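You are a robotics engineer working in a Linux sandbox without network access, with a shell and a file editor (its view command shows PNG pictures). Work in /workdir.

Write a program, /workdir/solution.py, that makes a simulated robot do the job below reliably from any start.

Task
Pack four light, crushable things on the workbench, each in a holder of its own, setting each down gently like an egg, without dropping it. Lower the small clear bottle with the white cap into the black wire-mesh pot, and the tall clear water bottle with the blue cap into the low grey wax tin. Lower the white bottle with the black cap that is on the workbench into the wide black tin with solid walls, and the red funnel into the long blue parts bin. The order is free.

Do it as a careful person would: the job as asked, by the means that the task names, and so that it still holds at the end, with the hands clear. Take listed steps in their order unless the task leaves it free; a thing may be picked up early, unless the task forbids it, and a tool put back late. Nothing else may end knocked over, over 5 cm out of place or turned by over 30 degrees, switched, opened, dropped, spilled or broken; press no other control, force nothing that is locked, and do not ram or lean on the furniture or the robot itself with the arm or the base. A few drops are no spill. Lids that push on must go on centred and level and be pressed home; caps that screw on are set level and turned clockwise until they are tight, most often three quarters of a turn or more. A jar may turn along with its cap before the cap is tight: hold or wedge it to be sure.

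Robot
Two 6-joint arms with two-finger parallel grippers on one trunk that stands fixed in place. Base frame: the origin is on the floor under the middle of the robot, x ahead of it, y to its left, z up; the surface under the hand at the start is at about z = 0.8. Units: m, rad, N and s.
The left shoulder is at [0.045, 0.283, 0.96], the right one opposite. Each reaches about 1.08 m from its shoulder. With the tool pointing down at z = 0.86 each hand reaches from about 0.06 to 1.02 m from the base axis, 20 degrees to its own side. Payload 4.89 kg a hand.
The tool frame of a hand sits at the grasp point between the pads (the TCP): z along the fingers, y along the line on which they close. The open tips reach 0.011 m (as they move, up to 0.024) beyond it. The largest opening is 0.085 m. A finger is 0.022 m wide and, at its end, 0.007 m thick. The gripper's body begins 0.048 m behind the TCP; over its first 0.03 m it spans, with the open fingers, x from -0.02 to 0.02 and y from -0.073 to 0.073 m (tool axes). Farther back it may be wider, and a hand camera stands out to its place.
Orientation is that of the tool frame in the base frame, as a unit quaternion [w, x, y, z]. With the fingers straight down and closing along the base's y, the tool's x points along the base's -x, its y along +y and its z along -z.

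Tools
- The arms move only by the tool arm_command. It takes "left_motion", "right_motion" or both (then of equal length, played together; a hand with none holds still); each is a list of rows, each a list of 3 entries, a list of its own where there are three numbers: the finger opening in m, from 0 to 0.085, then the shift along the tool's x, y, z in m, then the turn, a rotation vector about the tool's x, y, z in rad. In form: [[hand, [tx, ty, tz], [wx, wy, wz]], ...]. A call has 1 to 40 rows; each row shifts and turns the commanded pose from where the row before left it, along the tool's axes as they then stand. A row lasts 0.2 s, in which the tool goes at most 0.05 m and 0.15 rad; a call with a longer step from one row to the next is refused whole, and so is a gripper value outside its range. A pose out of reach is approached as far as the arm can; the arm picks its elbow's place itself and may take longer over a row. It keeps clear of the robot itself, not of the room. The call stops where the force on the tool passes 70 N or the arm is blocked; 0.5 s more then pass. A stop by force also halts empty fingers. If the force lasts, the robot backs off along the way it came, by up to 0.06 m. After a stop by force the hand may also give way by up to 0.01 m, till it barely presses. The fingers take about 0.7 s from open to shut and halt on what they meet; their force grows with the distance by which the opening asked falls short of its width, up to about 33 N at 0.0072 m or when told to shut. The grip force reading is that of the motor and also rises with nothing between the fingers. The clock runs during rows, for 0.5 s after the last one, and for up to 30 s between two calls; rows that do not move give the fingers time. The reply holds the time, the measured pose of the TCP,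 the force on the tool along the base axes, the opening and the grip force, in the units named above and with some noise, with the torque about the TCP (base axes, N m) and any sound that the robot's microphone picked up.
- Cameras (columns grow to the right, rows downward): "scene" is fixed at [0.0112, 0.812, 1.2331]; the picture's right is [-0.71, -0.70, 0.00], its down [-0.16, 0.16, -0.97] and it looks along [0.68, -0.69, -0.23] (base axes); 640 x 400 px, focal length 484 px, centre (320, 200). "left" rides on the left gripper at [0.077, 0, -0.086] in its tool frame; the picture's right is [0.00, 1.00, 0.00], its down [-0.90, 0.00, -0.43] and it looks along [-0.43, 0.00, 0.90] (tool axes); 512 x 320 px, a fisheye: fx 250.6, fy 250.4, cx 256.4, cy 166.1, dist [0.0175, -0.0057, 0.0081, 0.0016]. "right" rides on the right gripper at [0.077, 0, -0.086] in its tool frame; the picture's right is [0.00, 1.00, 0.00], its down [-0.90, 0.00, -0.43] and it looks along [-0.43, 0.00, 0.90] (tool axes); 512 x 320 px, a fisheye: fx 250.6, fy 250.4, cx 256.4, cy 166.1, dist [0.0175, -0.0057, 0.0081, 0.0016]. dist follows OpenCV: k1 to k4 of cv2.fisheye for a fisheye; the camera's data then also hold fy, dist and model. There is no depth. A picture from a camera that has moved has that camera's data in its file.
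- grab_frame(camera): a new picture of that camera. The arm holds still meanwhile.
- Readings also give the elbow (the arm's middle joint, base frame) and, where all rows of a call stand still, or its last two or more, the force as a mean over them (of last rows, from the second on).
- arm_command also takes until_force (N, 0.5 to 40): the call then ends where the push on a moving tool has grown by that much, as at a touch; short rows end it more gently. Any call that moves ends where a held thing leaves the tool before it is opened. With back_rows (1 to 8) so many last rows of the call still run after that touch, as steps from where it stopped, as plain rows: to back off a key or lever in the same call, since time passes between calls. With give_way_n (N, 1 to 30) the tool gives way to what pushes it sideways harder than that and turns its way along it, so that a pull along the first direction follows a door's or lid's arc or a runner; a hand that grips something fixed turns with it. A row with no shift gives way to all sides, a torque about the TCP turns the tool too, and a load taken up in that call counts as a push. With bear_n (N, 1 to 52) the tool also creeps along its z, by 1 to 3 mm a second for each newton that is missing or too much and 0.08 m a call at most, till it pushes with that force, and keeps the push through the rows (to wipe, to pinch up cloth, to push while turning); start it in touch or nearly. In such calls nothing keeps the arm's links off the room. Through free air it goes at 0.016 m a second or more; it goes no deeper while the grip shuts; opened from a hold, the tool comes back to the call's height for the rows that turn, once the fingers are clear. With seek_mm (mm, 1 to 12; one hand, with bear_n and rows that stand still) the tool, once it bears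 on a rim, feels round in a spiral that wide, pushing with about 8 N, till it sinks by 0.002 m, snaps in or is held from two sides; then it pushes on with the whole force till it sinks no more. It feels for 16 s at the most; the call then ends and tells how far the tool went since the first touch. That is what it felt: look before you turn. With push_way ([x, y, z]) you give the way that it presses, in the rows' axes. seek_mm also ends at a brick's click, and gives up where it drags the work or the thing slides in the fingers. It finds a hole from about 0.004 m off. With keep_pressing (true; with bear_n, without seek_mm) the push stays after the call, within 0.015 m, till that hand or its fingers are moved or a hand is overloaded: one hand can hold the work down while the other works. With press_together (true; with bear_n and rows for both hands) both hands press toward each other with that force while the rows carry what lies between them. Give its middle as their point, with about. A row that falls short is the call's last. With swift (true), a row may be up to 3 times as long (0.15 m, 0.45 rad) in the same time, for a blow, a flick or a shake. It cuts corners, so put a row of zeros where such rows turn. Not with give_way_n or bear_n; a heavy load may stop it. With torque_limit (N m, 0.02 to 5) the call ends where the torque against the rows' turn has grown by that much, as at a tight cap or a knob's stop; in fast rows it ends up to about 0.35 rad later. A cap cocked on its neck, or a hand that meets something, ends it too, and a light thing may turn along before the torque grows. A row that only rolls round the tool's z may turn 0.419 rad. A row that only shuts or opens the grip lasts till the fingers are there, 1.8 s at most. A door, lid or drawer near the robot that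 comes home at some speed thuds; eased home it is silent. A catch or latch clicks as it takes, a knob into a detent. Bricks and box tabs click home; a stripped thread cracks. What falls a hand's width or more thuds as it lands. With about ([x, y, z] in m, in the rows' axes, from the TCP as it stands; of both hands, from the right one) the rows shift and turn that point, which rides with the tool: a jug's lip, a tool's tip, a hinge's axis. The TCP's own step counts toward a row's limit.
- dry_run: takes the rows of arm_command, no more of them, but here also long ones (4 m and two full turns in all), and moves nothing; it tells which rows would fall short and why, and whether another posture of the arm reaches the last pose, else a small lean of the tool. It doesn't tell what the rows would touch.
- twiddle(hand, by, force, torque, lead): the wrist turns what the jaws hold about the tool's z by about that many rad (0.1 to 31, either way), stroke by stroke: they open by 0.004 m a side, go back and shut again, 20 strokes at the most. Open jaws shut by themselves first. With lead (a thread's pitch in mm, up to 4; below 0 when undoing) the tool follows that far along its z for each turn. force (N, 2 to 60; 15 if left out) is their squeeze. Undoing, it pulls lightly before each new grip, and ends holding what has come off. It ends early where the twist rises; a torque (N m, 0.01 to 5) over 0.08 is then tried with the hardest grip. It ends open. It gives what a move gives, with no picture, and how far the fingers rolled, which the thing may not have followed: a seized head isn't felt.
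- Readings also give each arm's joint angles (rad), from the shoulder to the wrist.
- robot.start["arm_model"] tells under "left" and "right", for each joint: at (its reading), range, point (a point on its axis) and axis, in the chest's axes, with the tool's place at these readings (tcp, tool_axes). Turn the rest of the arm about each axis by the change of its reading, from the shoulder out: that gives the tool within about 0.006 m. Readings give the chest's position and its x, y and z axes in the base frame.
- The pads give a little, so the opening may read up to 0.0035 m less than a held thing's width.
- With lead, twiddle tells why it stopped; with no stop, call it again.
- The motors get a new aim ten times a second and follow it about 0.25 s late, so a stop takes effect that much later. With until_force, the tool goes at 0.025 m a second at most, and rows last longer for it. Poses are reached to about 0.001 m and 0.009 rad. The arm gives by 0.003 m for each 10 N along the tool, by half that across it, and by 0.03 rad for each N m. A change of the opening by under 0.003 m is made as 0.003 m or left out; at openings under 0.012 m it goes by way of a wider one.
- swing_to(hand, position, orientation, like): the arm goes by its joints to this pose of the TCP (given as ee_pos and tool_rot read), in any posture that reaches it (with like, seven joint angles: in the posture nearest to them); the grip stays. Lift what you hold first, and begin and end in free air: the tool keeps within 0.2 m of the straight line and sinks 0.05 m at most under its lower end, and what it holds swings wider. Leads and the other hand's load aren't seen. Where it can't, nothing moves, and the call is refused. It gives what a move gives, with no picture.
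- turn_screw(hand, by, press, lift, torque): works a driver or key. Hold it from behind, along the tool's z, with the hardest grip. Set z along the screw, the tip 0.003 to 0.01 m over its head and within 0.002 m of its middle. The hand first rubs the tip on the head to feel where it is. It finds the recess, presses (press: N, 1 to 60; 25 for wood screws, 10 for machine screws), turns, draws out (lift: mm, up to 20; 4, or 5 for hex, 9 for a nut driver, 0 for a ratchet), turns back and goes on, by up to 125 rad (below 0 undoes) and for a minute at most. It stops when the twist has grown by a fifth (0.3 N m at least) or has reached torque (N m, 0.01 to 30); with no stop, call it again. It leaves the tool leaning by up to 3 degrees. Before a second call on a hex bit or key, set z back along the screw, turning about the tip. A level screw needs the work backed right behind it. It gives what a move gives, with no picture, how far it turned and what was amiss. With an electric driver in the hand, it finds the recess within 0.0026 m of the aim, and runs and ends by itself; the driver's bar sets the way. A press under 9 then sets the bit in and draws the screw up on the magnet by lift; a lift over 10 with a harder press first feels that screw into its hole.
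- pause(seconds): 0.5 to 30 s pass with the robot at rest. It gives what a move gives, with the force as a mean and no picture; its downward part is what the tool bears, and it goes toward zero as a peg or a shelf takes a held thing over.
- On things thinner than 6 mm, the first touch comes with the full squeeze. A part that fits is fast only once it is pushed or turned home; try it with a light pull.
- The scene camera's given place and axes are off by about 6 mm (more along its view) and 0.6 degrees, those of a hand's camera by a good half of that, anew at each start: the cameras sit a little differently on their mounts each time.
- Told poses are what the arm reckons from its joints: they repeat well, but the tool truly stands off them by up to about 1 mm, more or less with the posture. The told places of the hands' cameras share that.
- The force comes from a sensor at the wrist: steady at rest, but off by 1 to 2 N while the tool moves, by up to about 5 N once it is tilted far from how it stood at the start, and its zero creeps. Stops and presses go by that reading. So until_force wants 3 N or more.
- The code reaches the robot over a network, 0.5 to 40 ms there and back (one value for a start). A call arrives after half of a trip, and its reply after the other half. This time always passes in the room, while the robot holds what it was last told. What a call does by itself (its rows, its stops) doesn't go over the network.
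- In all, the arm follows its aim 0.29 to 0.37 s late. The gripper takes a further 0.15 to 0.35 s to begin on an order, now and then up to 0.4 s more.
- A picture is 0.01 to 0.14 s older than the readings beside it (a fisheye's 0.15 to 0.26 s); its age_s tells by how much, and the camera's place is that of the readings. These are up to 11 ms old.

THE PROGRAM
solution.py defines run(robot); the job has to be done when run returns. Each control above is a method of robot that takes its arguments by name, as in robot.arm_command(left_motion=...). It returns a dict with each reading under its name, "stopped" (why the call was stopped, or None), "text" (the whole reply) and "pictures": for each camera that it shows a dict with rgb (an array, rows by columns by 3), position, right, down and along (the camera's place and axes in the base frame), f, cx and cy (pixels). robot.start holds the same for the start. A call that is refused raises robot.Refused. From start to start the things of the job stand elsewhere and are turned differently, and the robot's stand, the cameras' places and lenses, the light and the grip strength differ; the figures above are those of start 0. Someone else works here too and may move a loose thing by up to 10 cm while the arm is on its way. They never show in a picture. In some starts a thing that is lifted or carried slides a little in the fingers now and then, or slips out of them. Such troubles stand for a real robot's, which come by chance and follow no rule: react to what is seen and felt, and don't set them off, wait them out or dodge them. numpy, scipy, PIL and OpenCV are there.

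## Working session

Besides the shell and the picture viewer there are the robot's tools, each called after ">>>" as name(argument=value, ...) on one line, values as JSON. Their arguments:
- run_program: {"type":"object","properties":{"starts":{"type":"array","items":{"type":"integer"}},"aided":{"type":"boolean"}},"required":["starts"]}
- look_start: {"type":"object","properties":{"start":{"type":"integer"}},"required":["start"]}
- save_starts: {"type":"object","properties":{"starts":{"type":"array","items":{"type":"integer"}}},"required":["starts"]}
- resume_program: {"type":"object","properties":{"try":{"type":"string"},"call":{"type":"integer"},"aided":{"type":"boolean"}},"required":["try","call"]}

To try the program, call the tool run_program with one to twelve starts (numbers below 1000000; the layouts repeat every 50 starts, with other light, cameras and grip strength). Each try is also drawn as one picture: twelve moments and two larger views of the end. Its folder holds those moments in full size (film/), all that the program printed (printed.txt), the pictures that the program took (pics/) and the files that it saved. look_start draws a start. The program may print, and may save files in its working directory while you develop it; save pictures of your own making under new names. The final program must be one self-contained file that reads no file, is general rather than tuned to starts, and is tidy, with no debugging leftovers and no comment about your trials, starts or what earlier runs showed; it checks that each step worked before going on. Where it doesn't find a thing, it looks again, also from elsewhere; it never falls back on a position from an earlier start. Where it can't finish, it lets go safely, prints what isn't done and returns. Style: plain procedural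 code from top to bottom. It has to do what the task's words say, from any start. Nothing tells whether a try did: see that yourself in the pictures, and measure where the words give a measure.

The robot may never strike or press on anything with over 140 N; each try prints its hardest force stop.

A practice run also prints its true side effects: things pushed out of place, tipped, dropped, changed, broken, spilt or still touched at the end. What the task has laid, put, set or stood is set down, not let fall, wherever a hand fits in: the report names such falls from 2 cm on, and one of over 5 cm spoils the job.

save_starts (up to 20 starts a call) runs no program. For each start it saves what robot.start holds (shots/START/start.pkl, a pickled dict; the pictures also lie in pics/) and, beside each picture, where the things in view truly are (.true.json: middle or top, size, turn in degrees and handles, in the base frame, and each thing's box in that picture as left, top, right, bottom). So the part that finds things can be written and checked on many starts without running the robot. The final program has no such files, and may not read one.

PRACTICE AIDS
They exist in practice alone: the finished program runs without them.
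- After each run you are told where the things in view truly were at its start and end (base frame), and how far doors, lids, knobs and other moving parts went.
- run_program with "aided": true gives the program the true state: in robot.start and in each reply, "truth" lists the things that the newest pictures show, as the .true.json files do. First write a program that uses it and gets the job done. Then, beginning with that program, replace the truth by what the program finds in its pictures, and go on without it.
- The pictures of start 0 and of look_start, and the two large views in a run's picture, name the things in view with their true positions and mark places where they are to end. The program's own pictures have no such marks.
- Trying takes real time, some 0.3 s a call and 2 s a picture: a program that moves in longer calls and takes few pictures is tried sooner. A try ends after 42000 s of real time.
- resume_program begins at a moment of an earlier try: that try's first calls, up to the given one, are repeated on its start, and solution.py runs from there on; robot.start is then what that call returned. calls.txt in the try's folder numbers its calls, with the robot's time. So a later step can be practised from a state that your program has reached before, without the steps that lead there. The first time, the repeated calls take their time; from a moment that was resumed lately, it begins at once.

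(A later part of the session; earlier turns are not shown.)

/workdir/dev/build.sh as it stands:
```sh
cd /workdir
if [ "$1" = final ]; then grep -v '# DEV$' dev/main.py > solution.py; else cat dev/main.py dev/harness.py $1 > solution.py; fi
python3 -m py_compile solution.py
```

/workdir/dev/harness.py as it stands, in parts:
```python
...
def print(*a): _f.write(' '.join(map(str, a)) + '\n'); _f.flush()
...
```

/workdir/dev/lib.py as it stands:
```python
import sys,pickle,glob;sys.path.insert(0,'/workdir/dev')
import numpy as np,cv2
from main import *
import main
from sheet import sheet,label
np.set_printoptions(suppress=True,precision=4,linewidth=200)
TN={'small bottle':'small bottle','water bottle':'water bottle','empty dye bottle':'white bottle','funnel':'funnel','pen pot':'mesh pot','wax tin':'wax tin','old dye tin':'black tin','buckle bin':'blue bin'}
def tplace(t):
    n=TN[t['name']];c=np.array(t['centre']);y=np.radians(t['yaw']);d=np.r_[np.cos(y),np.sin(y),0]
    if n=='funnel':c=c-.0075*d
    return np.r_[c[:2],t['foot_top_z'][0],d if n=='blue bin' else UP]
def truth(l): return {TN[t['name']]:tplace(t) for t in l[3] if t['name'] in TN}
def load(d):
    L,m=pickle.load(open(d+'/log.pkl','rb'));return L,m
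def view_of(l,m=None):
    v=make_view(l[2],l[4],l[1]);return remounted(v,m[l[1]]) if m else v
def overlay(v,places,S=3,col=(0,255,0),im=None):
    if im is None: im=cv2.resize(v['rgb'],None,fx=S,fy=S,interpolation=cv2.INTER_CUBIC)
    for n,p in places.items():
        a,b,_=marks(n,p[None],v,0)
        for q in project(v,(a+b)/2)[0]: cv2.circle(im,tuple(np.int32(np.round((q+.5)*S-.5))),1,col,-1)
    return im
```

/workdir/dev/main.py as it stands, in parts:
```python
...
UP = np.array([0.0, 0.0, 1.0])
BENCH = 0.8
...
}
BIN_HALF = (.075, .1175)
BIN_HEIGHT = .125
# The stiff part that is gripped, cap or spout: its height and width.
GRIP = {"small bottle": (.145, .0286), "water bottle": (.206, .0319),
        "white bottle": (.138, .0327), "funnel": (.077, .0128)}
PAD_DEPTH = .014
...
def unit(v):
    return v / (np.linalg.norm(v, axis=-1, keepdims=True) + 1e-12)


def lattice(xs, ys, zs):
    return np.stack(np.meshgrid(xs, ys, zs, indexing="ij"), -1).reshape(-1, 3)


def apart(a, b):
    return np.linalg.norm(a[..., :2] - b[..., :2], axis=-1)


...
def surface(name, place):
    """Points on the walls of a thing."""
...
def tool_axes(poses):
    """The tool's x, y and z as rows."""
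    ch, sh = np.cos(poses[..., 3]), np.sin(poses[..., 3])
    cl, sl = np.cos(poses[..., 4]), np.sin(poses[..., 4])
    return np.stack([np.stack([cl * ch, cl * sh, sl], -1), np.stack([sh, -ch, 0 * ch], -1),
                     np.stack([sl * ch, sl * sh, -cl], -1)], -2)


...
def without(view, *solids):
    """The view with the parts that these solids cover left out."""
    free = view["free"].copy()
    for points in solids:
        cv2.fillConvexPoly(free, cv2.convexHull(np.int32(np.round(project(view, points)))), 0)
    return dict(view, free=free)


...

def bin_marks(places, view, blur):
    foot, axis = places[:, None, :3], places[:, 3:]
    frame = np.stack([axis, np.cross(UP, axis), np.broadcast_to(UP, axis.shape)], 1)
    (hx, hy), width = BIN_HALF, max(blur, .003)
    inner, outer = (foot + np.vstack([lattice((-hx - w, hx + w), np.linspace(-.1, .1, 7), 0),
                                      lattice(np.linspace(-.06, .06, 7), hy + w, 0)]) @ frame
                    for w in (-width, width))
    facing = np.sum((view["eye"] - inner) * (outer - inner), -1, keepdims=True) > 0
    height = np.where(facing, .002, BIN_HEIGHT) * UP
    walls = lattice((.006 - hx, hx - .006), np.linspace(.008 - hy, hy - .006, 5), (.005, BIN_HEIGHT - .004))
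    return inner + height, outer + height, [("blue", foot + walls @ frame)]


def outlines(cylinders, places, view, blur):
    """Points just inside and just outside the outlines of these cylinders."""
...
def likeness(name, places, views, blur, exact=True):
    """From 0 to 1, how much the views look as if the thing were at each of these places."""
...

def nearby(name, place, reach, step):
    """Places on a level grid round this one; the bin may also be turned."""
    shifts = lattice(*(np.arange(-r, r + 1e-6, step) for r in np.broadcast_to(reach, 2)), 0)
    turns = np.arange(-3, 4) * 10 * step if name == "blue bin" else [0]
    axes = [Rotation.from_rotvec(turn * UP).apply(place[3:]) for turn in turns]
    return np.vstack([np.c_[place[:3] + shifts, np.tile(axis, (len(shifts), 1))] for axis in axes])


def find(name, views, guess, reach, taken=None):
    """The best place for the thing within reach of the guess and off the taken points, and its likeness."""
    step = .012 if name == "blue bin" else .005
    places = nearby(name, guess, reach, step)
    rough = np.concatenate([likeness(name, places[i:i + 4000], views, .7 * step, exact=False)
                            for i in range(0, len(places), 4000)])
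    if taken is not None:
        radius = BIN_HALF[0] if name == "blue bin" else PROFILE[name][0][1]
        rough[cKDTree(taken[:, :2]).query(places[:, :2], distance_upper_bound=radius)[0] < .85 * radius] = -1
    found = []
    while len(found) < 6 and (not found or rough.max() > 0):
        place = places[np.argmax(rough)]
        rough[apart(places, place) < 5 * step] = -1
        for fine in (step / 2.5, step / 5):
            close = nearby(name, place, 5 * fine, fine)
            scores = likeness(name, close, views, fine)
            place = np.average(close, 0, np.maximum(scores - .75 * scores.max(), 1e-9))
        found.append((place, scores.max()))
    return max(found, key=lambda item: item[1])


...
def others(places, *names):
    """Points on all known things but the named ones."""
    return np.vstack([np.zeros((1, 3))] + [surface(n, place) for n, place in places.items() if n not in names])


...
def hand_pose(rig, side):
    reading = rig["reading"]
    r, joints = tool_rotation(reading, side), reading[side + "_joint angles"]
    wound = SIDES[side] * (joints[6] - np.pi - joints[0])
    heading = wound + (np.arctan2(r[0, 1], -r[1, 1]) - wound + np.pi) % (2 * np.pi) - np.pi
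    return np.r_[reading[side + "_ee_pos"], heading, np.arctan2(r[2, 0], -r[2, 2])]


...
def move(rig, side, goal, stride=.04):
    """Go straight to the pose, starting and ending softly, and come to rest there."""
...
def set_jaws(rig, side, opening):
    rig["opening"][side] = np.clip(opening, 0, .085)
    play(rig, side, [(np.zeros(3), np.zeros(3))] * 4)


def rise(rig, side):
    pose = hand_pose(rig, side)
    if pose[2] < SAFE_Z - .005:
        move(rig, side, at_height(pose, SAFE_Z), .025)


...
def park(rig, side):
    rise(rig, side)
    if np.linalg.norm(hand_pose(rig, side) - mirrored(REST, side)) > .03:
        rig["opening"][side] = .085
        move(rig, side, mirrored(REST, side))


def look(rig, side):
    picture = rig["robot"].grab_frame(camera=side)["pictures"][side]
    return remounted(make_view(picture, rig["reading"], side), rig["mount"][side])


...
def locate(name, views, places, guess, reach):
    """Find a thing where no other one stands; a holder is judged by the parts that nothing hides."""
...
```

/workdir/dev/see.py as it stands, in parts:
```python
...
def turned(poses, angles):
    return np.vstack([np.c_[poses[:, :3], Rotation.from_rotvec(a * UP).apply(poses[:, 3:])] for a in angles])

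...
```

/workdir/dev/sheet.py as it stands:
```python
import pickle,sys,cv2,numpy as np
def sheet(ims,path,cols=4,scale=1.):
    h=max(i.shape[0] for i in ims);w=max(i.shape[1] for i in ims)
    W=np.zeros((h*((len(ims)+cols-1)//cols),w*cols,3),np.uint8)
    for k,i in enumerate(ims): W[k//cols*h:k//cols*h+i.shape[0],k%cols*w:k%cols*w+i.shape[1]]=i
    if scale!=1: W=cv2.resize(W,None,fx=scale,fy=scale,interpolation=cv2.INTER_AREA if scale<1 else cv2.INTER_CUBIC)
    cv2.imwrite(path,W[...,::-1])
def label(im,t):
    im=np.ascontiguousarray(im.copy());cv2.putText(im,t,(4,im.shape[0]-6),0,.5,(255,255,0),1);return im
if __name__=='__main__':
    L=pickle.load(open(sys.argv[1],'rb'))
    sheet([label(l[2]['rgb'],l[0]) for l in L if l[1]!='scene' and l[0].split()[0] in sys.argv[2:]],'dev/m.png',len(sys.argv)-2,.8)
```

View /workdir/dev/m.png

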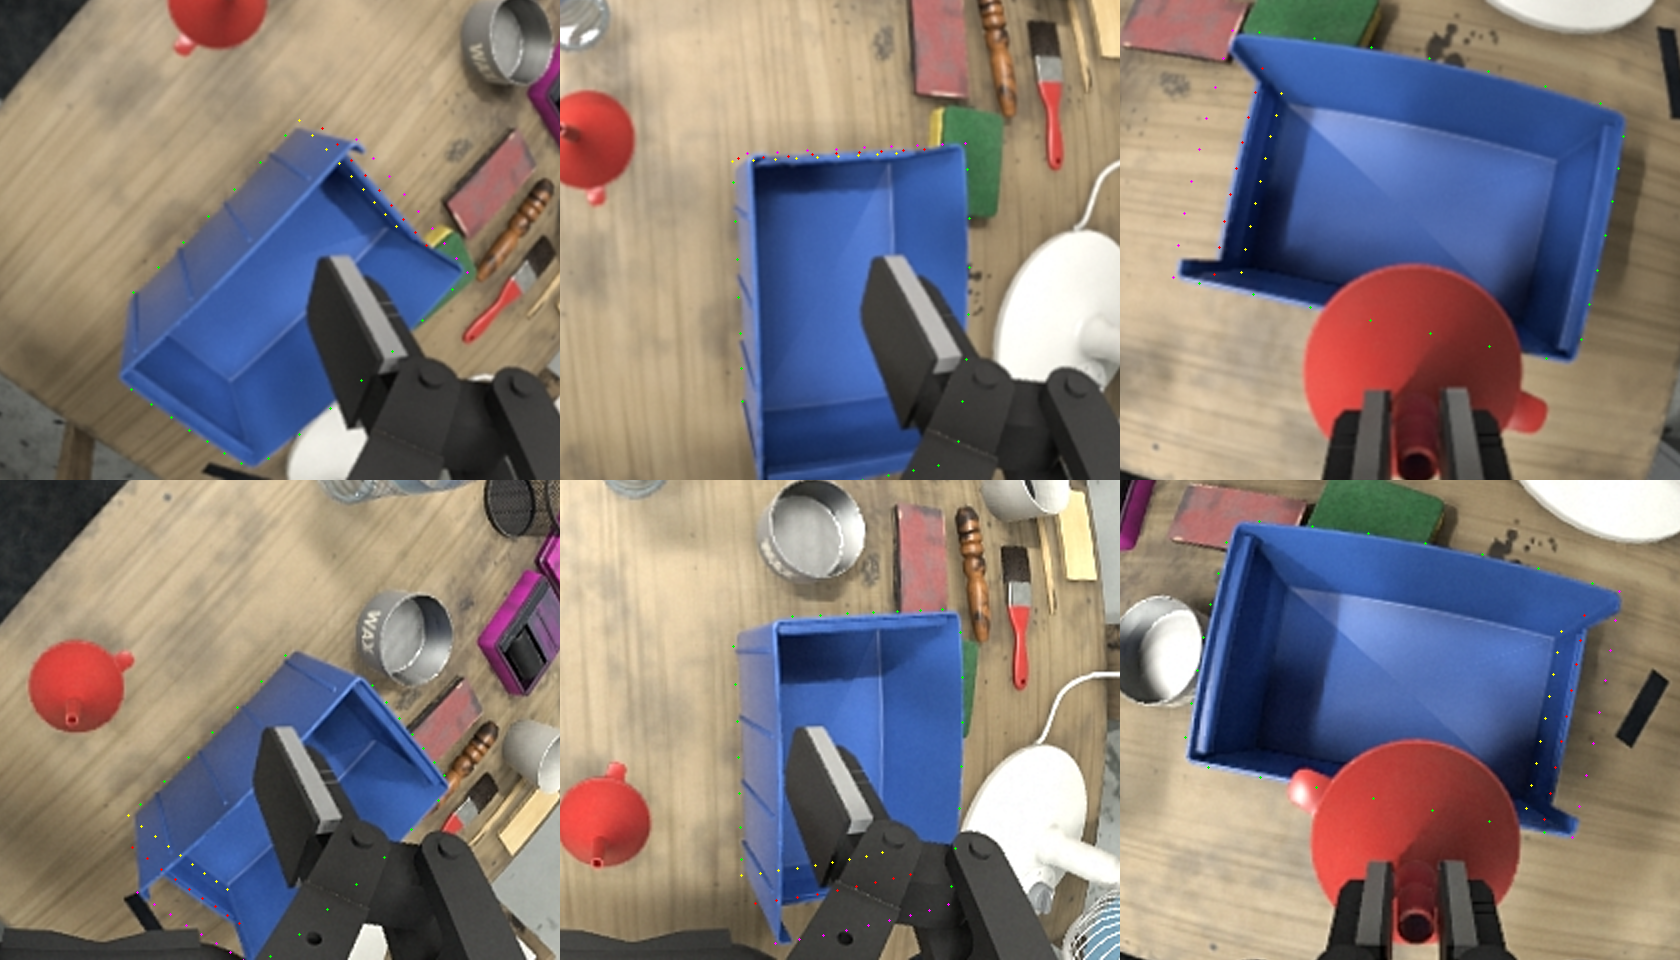

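```bash
cd /workdir && python3 - <<'E'
p='dev/main.py'; s=open(p).read()
def rep(a,b):
    global s
    assert s.count(a)==1,(a,s.count(a)); s=s.replace(a,b)
rep("""BIN_HALF = (.075, .1175)
BIN_HEIGHT = .125
""","""# The bin: half of its width and length, its height, and the height of its one low end.
BIN_HALF = (.075, .1175)
BIN_HEIGHT = .125
BIN_LOW_END = .068
""")
rep("""def bin_marks(places, view, blur):
    foot, axis = places[:, None, :3], places[:, 3:]
    frame = np.stack([axis, np.cross(UP, axis), np.broadcast_to(UP, axis.shape)], 1)
    (hx, hy), width = BIN_HALF, max(blur, .003)
    inner, outer = (foot + np.vstack([lattice((-hx - w, hx + w), np.linspace(-.1, .1, 7), 0),
                                      lattice(np.linspace(-.06, .06, 7), hy + w, 0)]) @ frame
                    for w in (-width, width))
    facing = np.sum((view["eye"] - inner) * (outer - inner), -1, keepdims=True) > 0
    height = np.where(facing, .002, BIN_HEIGHT) * UP
    walls = lattice((.006 - hx, hx - .006), np.linspace(.008 - hy, hy - .006, 5), (.005, BIN_HEIGHT - .004))
    return inner + height, outer + height, [("blue", foot + walls @ frame)]
""",'''def bin_marks(places, view, blur):
    """The bin's outline runs along the foot of the walls that face the eye and along the top of the others."""
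    foot, axis = np.float32(places[:, None, :3]), places[:, 3:]
    frame = np.float32(np.stack([axis, np.cross(UP, axis), np.broadcast_to(UP, axis.shape)], 1))
    (hx, hy), width, across = BIN_HALF, max(blur, .003), np.linspace(-.05, .05, 5)
    inner, outer = (foot + np.vstack([lattice((-hx - w, hx + w), np.linspace(-.1, .1, 6), BIN_HEIGHT),
                                      lattice(across, hy + w, BIN_HEIGHT),
                                      lattice(across, -hy - w, BIN_LOW_END)]) @ frame
                    for w in (-width, width))
    facing = np.sum((view["eye"] - inner) * (outer - inner), -1) > 0
    inner[facing, 2] = outer[facing, 2] = BENCH + .002
    walls = lattice((.006 - hx, hx - .006), np.linspace(.008 - hy, hy - .006, 5), (.005, BIN_HEIGHT - .004))
    return inner, outer, [("blue", foot + walls @ frame)]
''')
rep('''def nearby(name, place, reach, step):
    """Places on a level grid round this one; the bin may also be turned."""
    shifts = lattice(*(np.arange(-r, r + 1e-6, step) for r in np.broadcast_to(reach, 2)), 0)
    turns = np.arange(-3, 4) * 10 * step if name == "blue bin" else [0]
    axes = [Rotation.from_rotvec(turn * UP).apply(place[3:]) for turn in turns]
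''','''def nearby(name, place, reach, step, turns):
    """Places on a level grid round this one; the bin is also given each of the turns."""
    shifts = lattice(*(np.arange(-r, r + 1e-6, step) for r in np.broadcast_to(reach, 2)), 0)
    axes = Rotation.from_rotvec(np.outer(turns, UP)).apply(unit(place[3:])) if name == "blue bin" else [UP]
''')
rep("places = nearby(name, guess, reach, step)","places = nearby(name, guess, reach, step, np.arange(32) * np.pi / 16)")
rep("rough[apart(places, place) < 5 * step] = -1","rough[(apart(places, place) < 5 * step) & (places[:, 3:] @ place[3:] > .9)] = -1")
rep("close = nearby(name, place, 5 * fine, fine)","close = nearby(name, place, 5 * fine, fine, np.arange(-3, 4) * 10 * fine)")
s=s.replace("""    foot, axis = np.float32(places[:, None, :3]), places[:, 3:]
    frame = np.float32(np.stack([axis, np.cross(UP, axis), np.broadcast_to(UP, axis.shape)], 1))
""","""    foot, axis = places[:, None, :3], places[:, 3:]
    frame = np.stack([axis, np.cross(UP, axis), np.broadcast_to(UP, axis.shape)], 1)
""")
open(p,'w').write(s)
E
cat > dev/bin3.py <<'E'
import sys,time;sys.path.insert(0,'/workdir/dev')
from lib import *
D=[]
for d in sorted(glob.glob('/workdir/runs/01[236]_*')):
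    L,m=load(d);T={}
    for l in L[:12]:T.update(truth(l))
    ids=[i for i,l in enumerate(L) if 'carry' in l[0][0] and l[0][1]=='funnel'][:1]+[8,9,10]
    D.append((T['blue bin'],[view_of(L[i],m) for i in ids]))
def sc(): return np.round([np.mean([likeness('blue bin',p[None],V[k:k+1],.003)[0] for p,V in D]) for k in range(4)],3)
for h in (.055,.06,.064,.068,.072,.076,.08):
    main.BIN_LOW_END=h;print(h,sc())
main.BIN_LOW_END=.068
for hx in (.072,.073,.074,.075,.076):
  for hy in (.115,.1165,.1175):
    main.BIN_HALF=(hx,hy);print(hx,hy,sc())
E
python3 dev/bin3.py
```

```text
0.055 [0.643 0.62  0.883 0.487]
0.06 [0.647 0.626 0.907 0.499]
0.064 [0.648 0.627 0.918 0.502]
0.068 [0.647 0.627 0.918 0.502]
0.072 [0.644 0.627 0.906 0.497]
0.076 [0.628 0.626 0.866 0.487]
0.08 [0.594 0.623 0.811 0.465]
0.072 0.115 [0.648 0.62  0.949 0.581]
0.072 0.1165 [0.649 0.625 0.94  0.57 ]
0.072 0.1175 [0.647 0.628 0.919 0.555]
0.073 0.115 [0.653 0.636 0.953 0.566]
0.073 0.1165 [0.654 0.642 0.944 0.557]
0.073 0.1175 [0.651 0.642 0.922 0.541]
0.074 0.115 [0.652 0.637 0.953 0.547]
0.074 0.1165 [0.653 0.642 0.945 0.538]
0.074 0.1175 [0.65  0.642 0.923 0.524]
0.075 0.115 [0.649 0.627 0.949 0.523]
0.075 0.1165 [0.65  0.63  0.941 0.515]
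0.075 0.1175 [0.647 0.627 0.918 0.502]
0.076 0.115 [0.643 0.596 0.936 0.496]
0.076 0.1165 [0.645 0.597 0.927 0.487]
0.076 0.1175 [0.642 0.594 0.903 0.474]
```

```bash
cd /workdir && sed -i 's/^BIN_HALF = .*/BIN_HALF = (.074, .116)/; s/^BIN_LOW_END = .*/BIN_LOW_END = .066/' dev/main.py && cat > dev/bin4.py <<'E'
import sys,time;sys.path.insert(0,'/workdir/dev')
from lib import *
from multiprocessing import Pool
cv2.setNumThreads(1)
def one(d):
    L,m=load(d);T={}
    for l in L[:12]:T.update(truth(l))
    if 'blue bin' not in T:return ''
    t=T['blue bin'];V=[view_of(l,m) for l in L[:12]]
    P={n:T[n] for n in ('funnel','water bottle','white bottle')}
    e=lambda p,s:'%s %4d %.2f'%(np.round((p-t)[:2]*1000).astype(int),np.degrees(np.arctan2(np.cross(t[3:],p[3:])[2],t[3:]@p[3:])),s)
    c=time.process_time();p,s=locate('blue bin',V,P,np.r_[.76,0,BENCH,1,0,0],(.26,.66));c=time.process_time()-c
    out=d[14:]+' '+e(p,s)+' cpu %.0f'%c
    i=[i for i,l in enumerate(L) if 'carry' in l[0][0] and l[0][1]=='funnel'][0];l=L[i]
    h=hand_pose({'reading':l[4]},l[1]);foot=np.r_[h[:3]+PAD_DEPTH*tool_axes(h)[2]-GRIP['funnel'][0]*UP,UP]
    Q={**T,**truth(l)};del Q['funnel'];Q['blue bin']=p
    v=without(view_of(l,m),surface('funnel',foot))
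    out+=' | '+e(*locate('blue bin',[v],Q,p,0))+' '+e(*locate('blue bin',[v],Q,p,.13))
    for l in L[-6:]:Q.update(truth(l))
    return out+' | '+e(*locate('blue bin',[view_of(l,m) for l in L[-6:]],Q,p,0))
print(*filter(None,Pool(2).map(one,sorted(sum((glob.glob('/workdir/runs/%s_*'%a) for a in sys.argv[1:]),[])))),sep='\n')
E
python3 dev/bin4.py 009 012 013 016
```

```text
009_start51 [ 2 -2]    0 0.70 cpu 13 | [ 1 -1]    0 0.85 [ 1 -1]    0 0.85 | [ 3 -4] -179 0.59
012_start117 [ 3 -2]    0 0.66 cpu 13 | [ 0 -1]    0 0.94 [ 0 -1]    0 0.93 | [ 4 -1]    0 0.48
012_start400016 [ 2 -1]    0 0.70 cpu 12 | [ 0 -1]    0 0.99 [ 1 -1]    0 0.99 | [ 4 -1]    0 0.48
012_start57 [ 2 -2]    0 0.68 cpu 13 | [0 0]    0 0.98 [0 0]    0 0.98 | [ 2 -1]    0 0.52
013_start400016 [ 2 -1]    0 0.70 cpu 13 | [ 0 -1]    0 0.99 [ 0 -1]    0 0.99 | [ 1 -1]    0 0.79
013_start500003 [ 2 -1]    0 0.69 cpu 12 | [ 1 -1]    0 0.98 [1 0]    0 0.99 | [ 1 -1]    0 0.80
013_start600011 [ 3 -4]    0 0.71 cpu 13 | [ 0 -2]    0 0.98 [ 0 -2]    0 0.98 | [ 2 -3]    0 0.83
013_start700007 [ 2 -1]    0 0.67 cpu 12 | [0 0]    0 0.98 [0 0]    0 0.98 | [ 0 -1]    0 0.80
016_start72 [ 2 -2]    0 0.69 cpu 12 | [-1 -2]    0 0.99 [-1 -2]    0 0.99 | [ 0 -2]    0 0.85
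```

```bash
cd /workdir && cat > dev/x_turn.py <<'E'
_first_look = first_look
def first_look(rig):
    park(rig, 'left'); park(rig, 'right')
    move(rig, 'right', np.array([.74, -.3, 1.12, .5, .3])); look(rig, 'right')
    t = [t for t in _LOG.pop()[3] if t['name'] == 'buckle bin'][0]
    c = np.array(t['centre'][:2]); angle = -np.pi / 2 if abs(t['yaw']) > 90 else (-.8 if c[0] < .88 else 1.1)
    rig['opening']['right'] = .03
    at = lambda c, a, z: np.r_[c - .073 * np.array([np.cos(a), np.sin(a)]), z, np.pi / 2 + a, 0]
    move(rig, 'right', at(c, 0, 1.1)); move(rig, 'right', at(c, 0, .912), .02); set_jaws(rig, 'right', 0); set_jaws(rig, 'right', 0)
    c = c - [.075, .02]; move(rig, 'right', at(c, 0, .913), .01)
    for a in np.linspace(0, angle, 7)[1:]: move(rig, 'right', at(c, a, .913), .02)
    set_jaws(rig, 'right', .03); rise(rig, 'right'); park(rig, 'right')
    return _first_look(rig)
E
sh dev/build.sh dev/x_turn.py
```

```text
(no output)
```

>>> run_program(starts=[122,71,70], aided=true)

```text
start 122: the program ran to its end; ended at 352 s after 137 calls; force stops 0; side effects: buckle bin was pushed out of place; picture: runs/017_start122/film.png
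truly, at the start (base frame, m): empty dye bottle middle [0.659, 0.486, 0.871], turned -11.0 degrees; old dye tin middle [0.842, 0.318, 0.856], turned 5.0 degrees; small bottle middle [0.652, 0.14, 0.874], turned 178.0 degrees; pen pot middle [0.859, 0.087, 0.849], turned -168.0 degrees; water bottle middle [0.65, -0.099, 0.905], turned -130.0 degrees; wax tin middle [0.879, -0.025, 0.825], turned -10.0 degrees; funnel middle [0.653, -0.213, 0.847], turned -83.0 degrees; buckle bin middle [0.849, -0.353, 0.862], turned 179.0 degrees; bottle cap middle [0.65, -0.099, 1.006], turned -130.0 degrees; bottle cap middle [0.652, 0.14, 0.945], turned 178.0 degrees; dye bottle cap middle [0.659, 0.486, 0.938], turned -11.0 degrees
truly, at the end (base frame, m): empty dye bottle middle [0.841, 0.318, 0.875], turned -25.0 degrees; old dye tin middle [0.842, 0.318, 0.856], turned 5.0 degrees; small bottle middle [0.858, 0.087, 0.878], turned -179.0 degrees; pen pot middle [0.859, 0.087, 0.849], turned -168.0 degrees; water bottle middle [0.879, -0.026, 0.909], turned -132.0 degrees; wax tin middle [0.879, -0.025, 0.825], turned -9.0 degrees; funnel middle [0.778, -0.381, 0.851], turned -99.0 degrees; buckle bin middle [0.777, -0.374, 0.863], turned 94.0 degrees; dye bottle cap middle [0.841, 0.318, 0.942], turned -25.0 degrees
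truly, parts that move: desk fan vanes turns from 0 (shut) to 180 (open) degrees: 0 at the start, 0 to 0 on the way, 0 at the end; roller box flap turns from 0 (shut) to 115 (open) degrees: -0 at the start, -0 to -0 on the way, -0 at the end; dye roller turns from 0 (shut) to 360 (open) degrees: -0 at the start, -0 to -0 on the way, -0 at the end; peg jaw turns from 0 (shut) to 27 (open) degrees: -0 at the start, -0 to -0 on the way, -0 at the end; peg jaw turns from 0 (shut) to 27 (open) degrees: -0 at the start, -0 to -0 on the way, -0 at the end; peg jaw turns from 0 (shut) to 27 (open) degrees: -0 at the start, -0 to -0 on the way, -0 at the end

start 71: the program ran to its end; ended at 362 s after 138 calls; force stops 0; side effects: buckle bin was pushed out of place; picture: runs/017_start71/film.png
truly, at the start (base frame, m): empty dye bottle middle [0.788, 0.422, 0.871], turned -129.0 degrees; old dye tin middle [0.862, 0.278, 0.856], turned -85.0 degrees; small bottle middle [0.733, 0.082, 0.874], turned 15.0 degrees; pen pot middle [0.846, 0.134, 0.849], turned 134.0 degrees; water bottle middle [0.621, -0.172, 0.905], turned -19.0 degrees; wax tin middle [0.857, -0.067, 0.825], turned -86.0 degrees; funnel middle [0.62, 0.003, 0.847], turned 80.0 degrees; buckle bin middle [0.86, -0.25, 0.862], turned 0.0 degrees; bottle cap middle [0.621, -0.172, 1.006], turned -19.0 degrees; bottle cap middle [0.733, 0.082, 0.945], turned 15.0 degrees; dye bottle cap middle [0.788, 0.422, 0.938], turned -129.0 degrees
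truly, at the end (base frame, m): empty dye bottle middle [0.862, 0.277, 0.875], turned -139.0 degrees; old dye tin middle [0.862, 0.278, 0.856], turned -85.0 degrees; small bottle middle [0.846, 0.134, 0.878], turned 22.0 degrees; pen pot middle [0.846, 0.134, 0.849], turned 134.0 degrees; water bottle middle [0.858, -0.068, 0.909], turned -19.0 degrees; wax tin middle [0.857, -0.067, 0.825], turned -86.0 degrees; funnel middle [0.783, -0.266, 0.851], turned 76.0 degrees; buckle bin middle [0.785, -0.269, 0.863], turned -46.0 degrees
truly, parts that move: desk fan vanes turns from 0 (shut) to 180 (open) degrees: 0 at the start, 0 to 0 on the way, 0 at the end; dye roller turns from 0 (shut) to 360 (open) degrees: -0 at the start, -0 to -0 on the way, -0 at the end; roller box flap turns from 0 (shut) to 115 (open) degrees: -0 at the start, -0 to -0 on the way, -0 at the end; peg jaw turns from 0 (shut) to 27 (open) degrees: -0 at the start, -0 to -0 on the way, -0 at the end; peg jaw turns from 0 (shut) to 27 (open) degrees: -0 at the start, -0 to -0 on the way, -0 at the end; peg jaw turns from 0 (shut) to 27 (open) degrees: -0 at the start, -0 to -0 on the way, -0 at the end

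start 70: the program ran to its end; ended at 366 s after 137 calls; force stops 0; side effects: buckle bin was pushed out of place; picture: runs/017_start70/film.png
truly, at the start (base frame, m): empty dye bottle middle [0.727, 0.299, 0.871], turned -97.0 degrees; old dye tin middle [0.905, 0.295, 0.856], turned -71.0 degrees; small bottle middle [0.644, 0.115, 0.874], turned -74.0 degrees; pen pot middle [0.928, -0.032, 0.849], turned -141.0 degrees; water bottle middle [0.74, 0.054, 0.905], turned -58.0 degrees; wax tin middle [0.892, -0.169, 0.825], turned 98.0 degrees; funnel middle [0.73, -0.174, 0.847], turned 2.0 degrees; buckle bin middle [0.91, -0.35, 0.862], turned 0.0 degrees; bottle cap middle [0.644, 0.115, 0.945], turned -74.0 degrees; dye bottle cap middle [0.727, 0.299, 0.938], turned -97.0 degrees; bottle cap middle [0.74, 0.054, 1.006], turned -58.0 degrees
truly, at the end (base frame, m): empty dye bottle middle [0.908, 0.295, 0.875], turned -94.0 degrees; old dye tin middle [0.905, 0.295, 0.856], turned -71.0 degrees; small bottle middle [0.929, -0.032, 0.878], turned -93.0 degrees; pen pot middle [0.928, -0.032, 0.849], turned -141.0 degrees; water bottle middle [0.893, -0.167, 0.909], turned -75.0 degrees; wax tin middle [0.892, -0.169, 0.825], turned 98.0 degrees; funnel middle [0.843, -0.369, 0.851], turned 17.0 degrees; buckle bin middle [0.835, -0.371, 0.863], turned 63.0 degrees
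truly, parts that move: desk fan vanes turns from 0 (shut) to 180 (open) degrees: 0 at the start, 0 to 0 on the way, 0 at the end; desk fan speed dial turns from 0 (shut) to 120 (open) degrees: 0 at the start, 0 to 0 on the way, 0 at the end; dye roller turns from 0 (shut) to 360 (open) degrees: -0 at the start, -0 to -0 on the way, -0 at the end; roller box flap turns from 0 (shut) to 115 (open) degrees: -0 at the start, -0 to -0 on the way, -0 at the end; peg jaw turns from 0 (shut) to 27 (open) degrees: -0 at the start, -0 to -0 on the way, -0 at the end; peg jaw turns from 0 (shut) to 27 (open) degrees: -0 at the start, -0 to -0 on the way, -0 at the end; peg jaw turns from 0 (shut) to 27 (open) degrees: -0 at the start, -0 to -0 on the way, -0 at the end
```

```bash
cd /workdir && python3 dev/rep.py 017; grep -h 'blue bin \[' runs/017_*/trace.txt | cut -c1-120; sh dev/build.sh final; awk 'length>120' solution.py; md5sum solution.py
```

```text
017_start70 cpu 42.686191017
017_start71 cpu 42.44082513
017_start122
    cpu 42.807894143
      #17 first_look/move/play right t 53.4 [0.771, -0.3021, 0.9134] F [-0.1, 0.8, 1.5] op 0.0000 0.0031 18.2  [('right hand out of reach, approached as far as the arm can', 'row 7 (row 7: joint 6 at its end (1 is at the shoulder); short by 0.003 m and 0.052 rad)'
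search blue bin [ 0.777 -0.374  0.8   -0.062  0.998  0.   ] 0.67
follow blue bin [ 0.7779 -0.374   0.8     0.0671 -0.9975  0.    ] 0.98 shift 0.0007
confirm blue bin [ 0.776 -0.375  0.8   -0.065  0.997  0.   ] 0.86
search blue bin [ 0.838 -0.371  0.8    0.456  0.89   0.   ] 0.67
follow blue bin [ 0.8361 -0.3712  0.8     0.4556  0.8899  0.    ] 0.98 shift 0.0015
confirm blue bin [ 0.837 -0.372  0.8    0.453  0.891  0.   ] 0.69
search blue bin [ 0.784 -0.27   0.8    0.695 -0.719  0.   ] 0.84
follow blue bin [ 0.7803 -0.2737  0.8     0.6976 -0.716   0.    ] 0.92 shift 0.0052
confirm blue bin [ 0.785 -0.271  0.8    0.696 -0.718  0.   ] 0.67
015df4b4eb086a1af8a5cd06e9b1af36  solution.py
```

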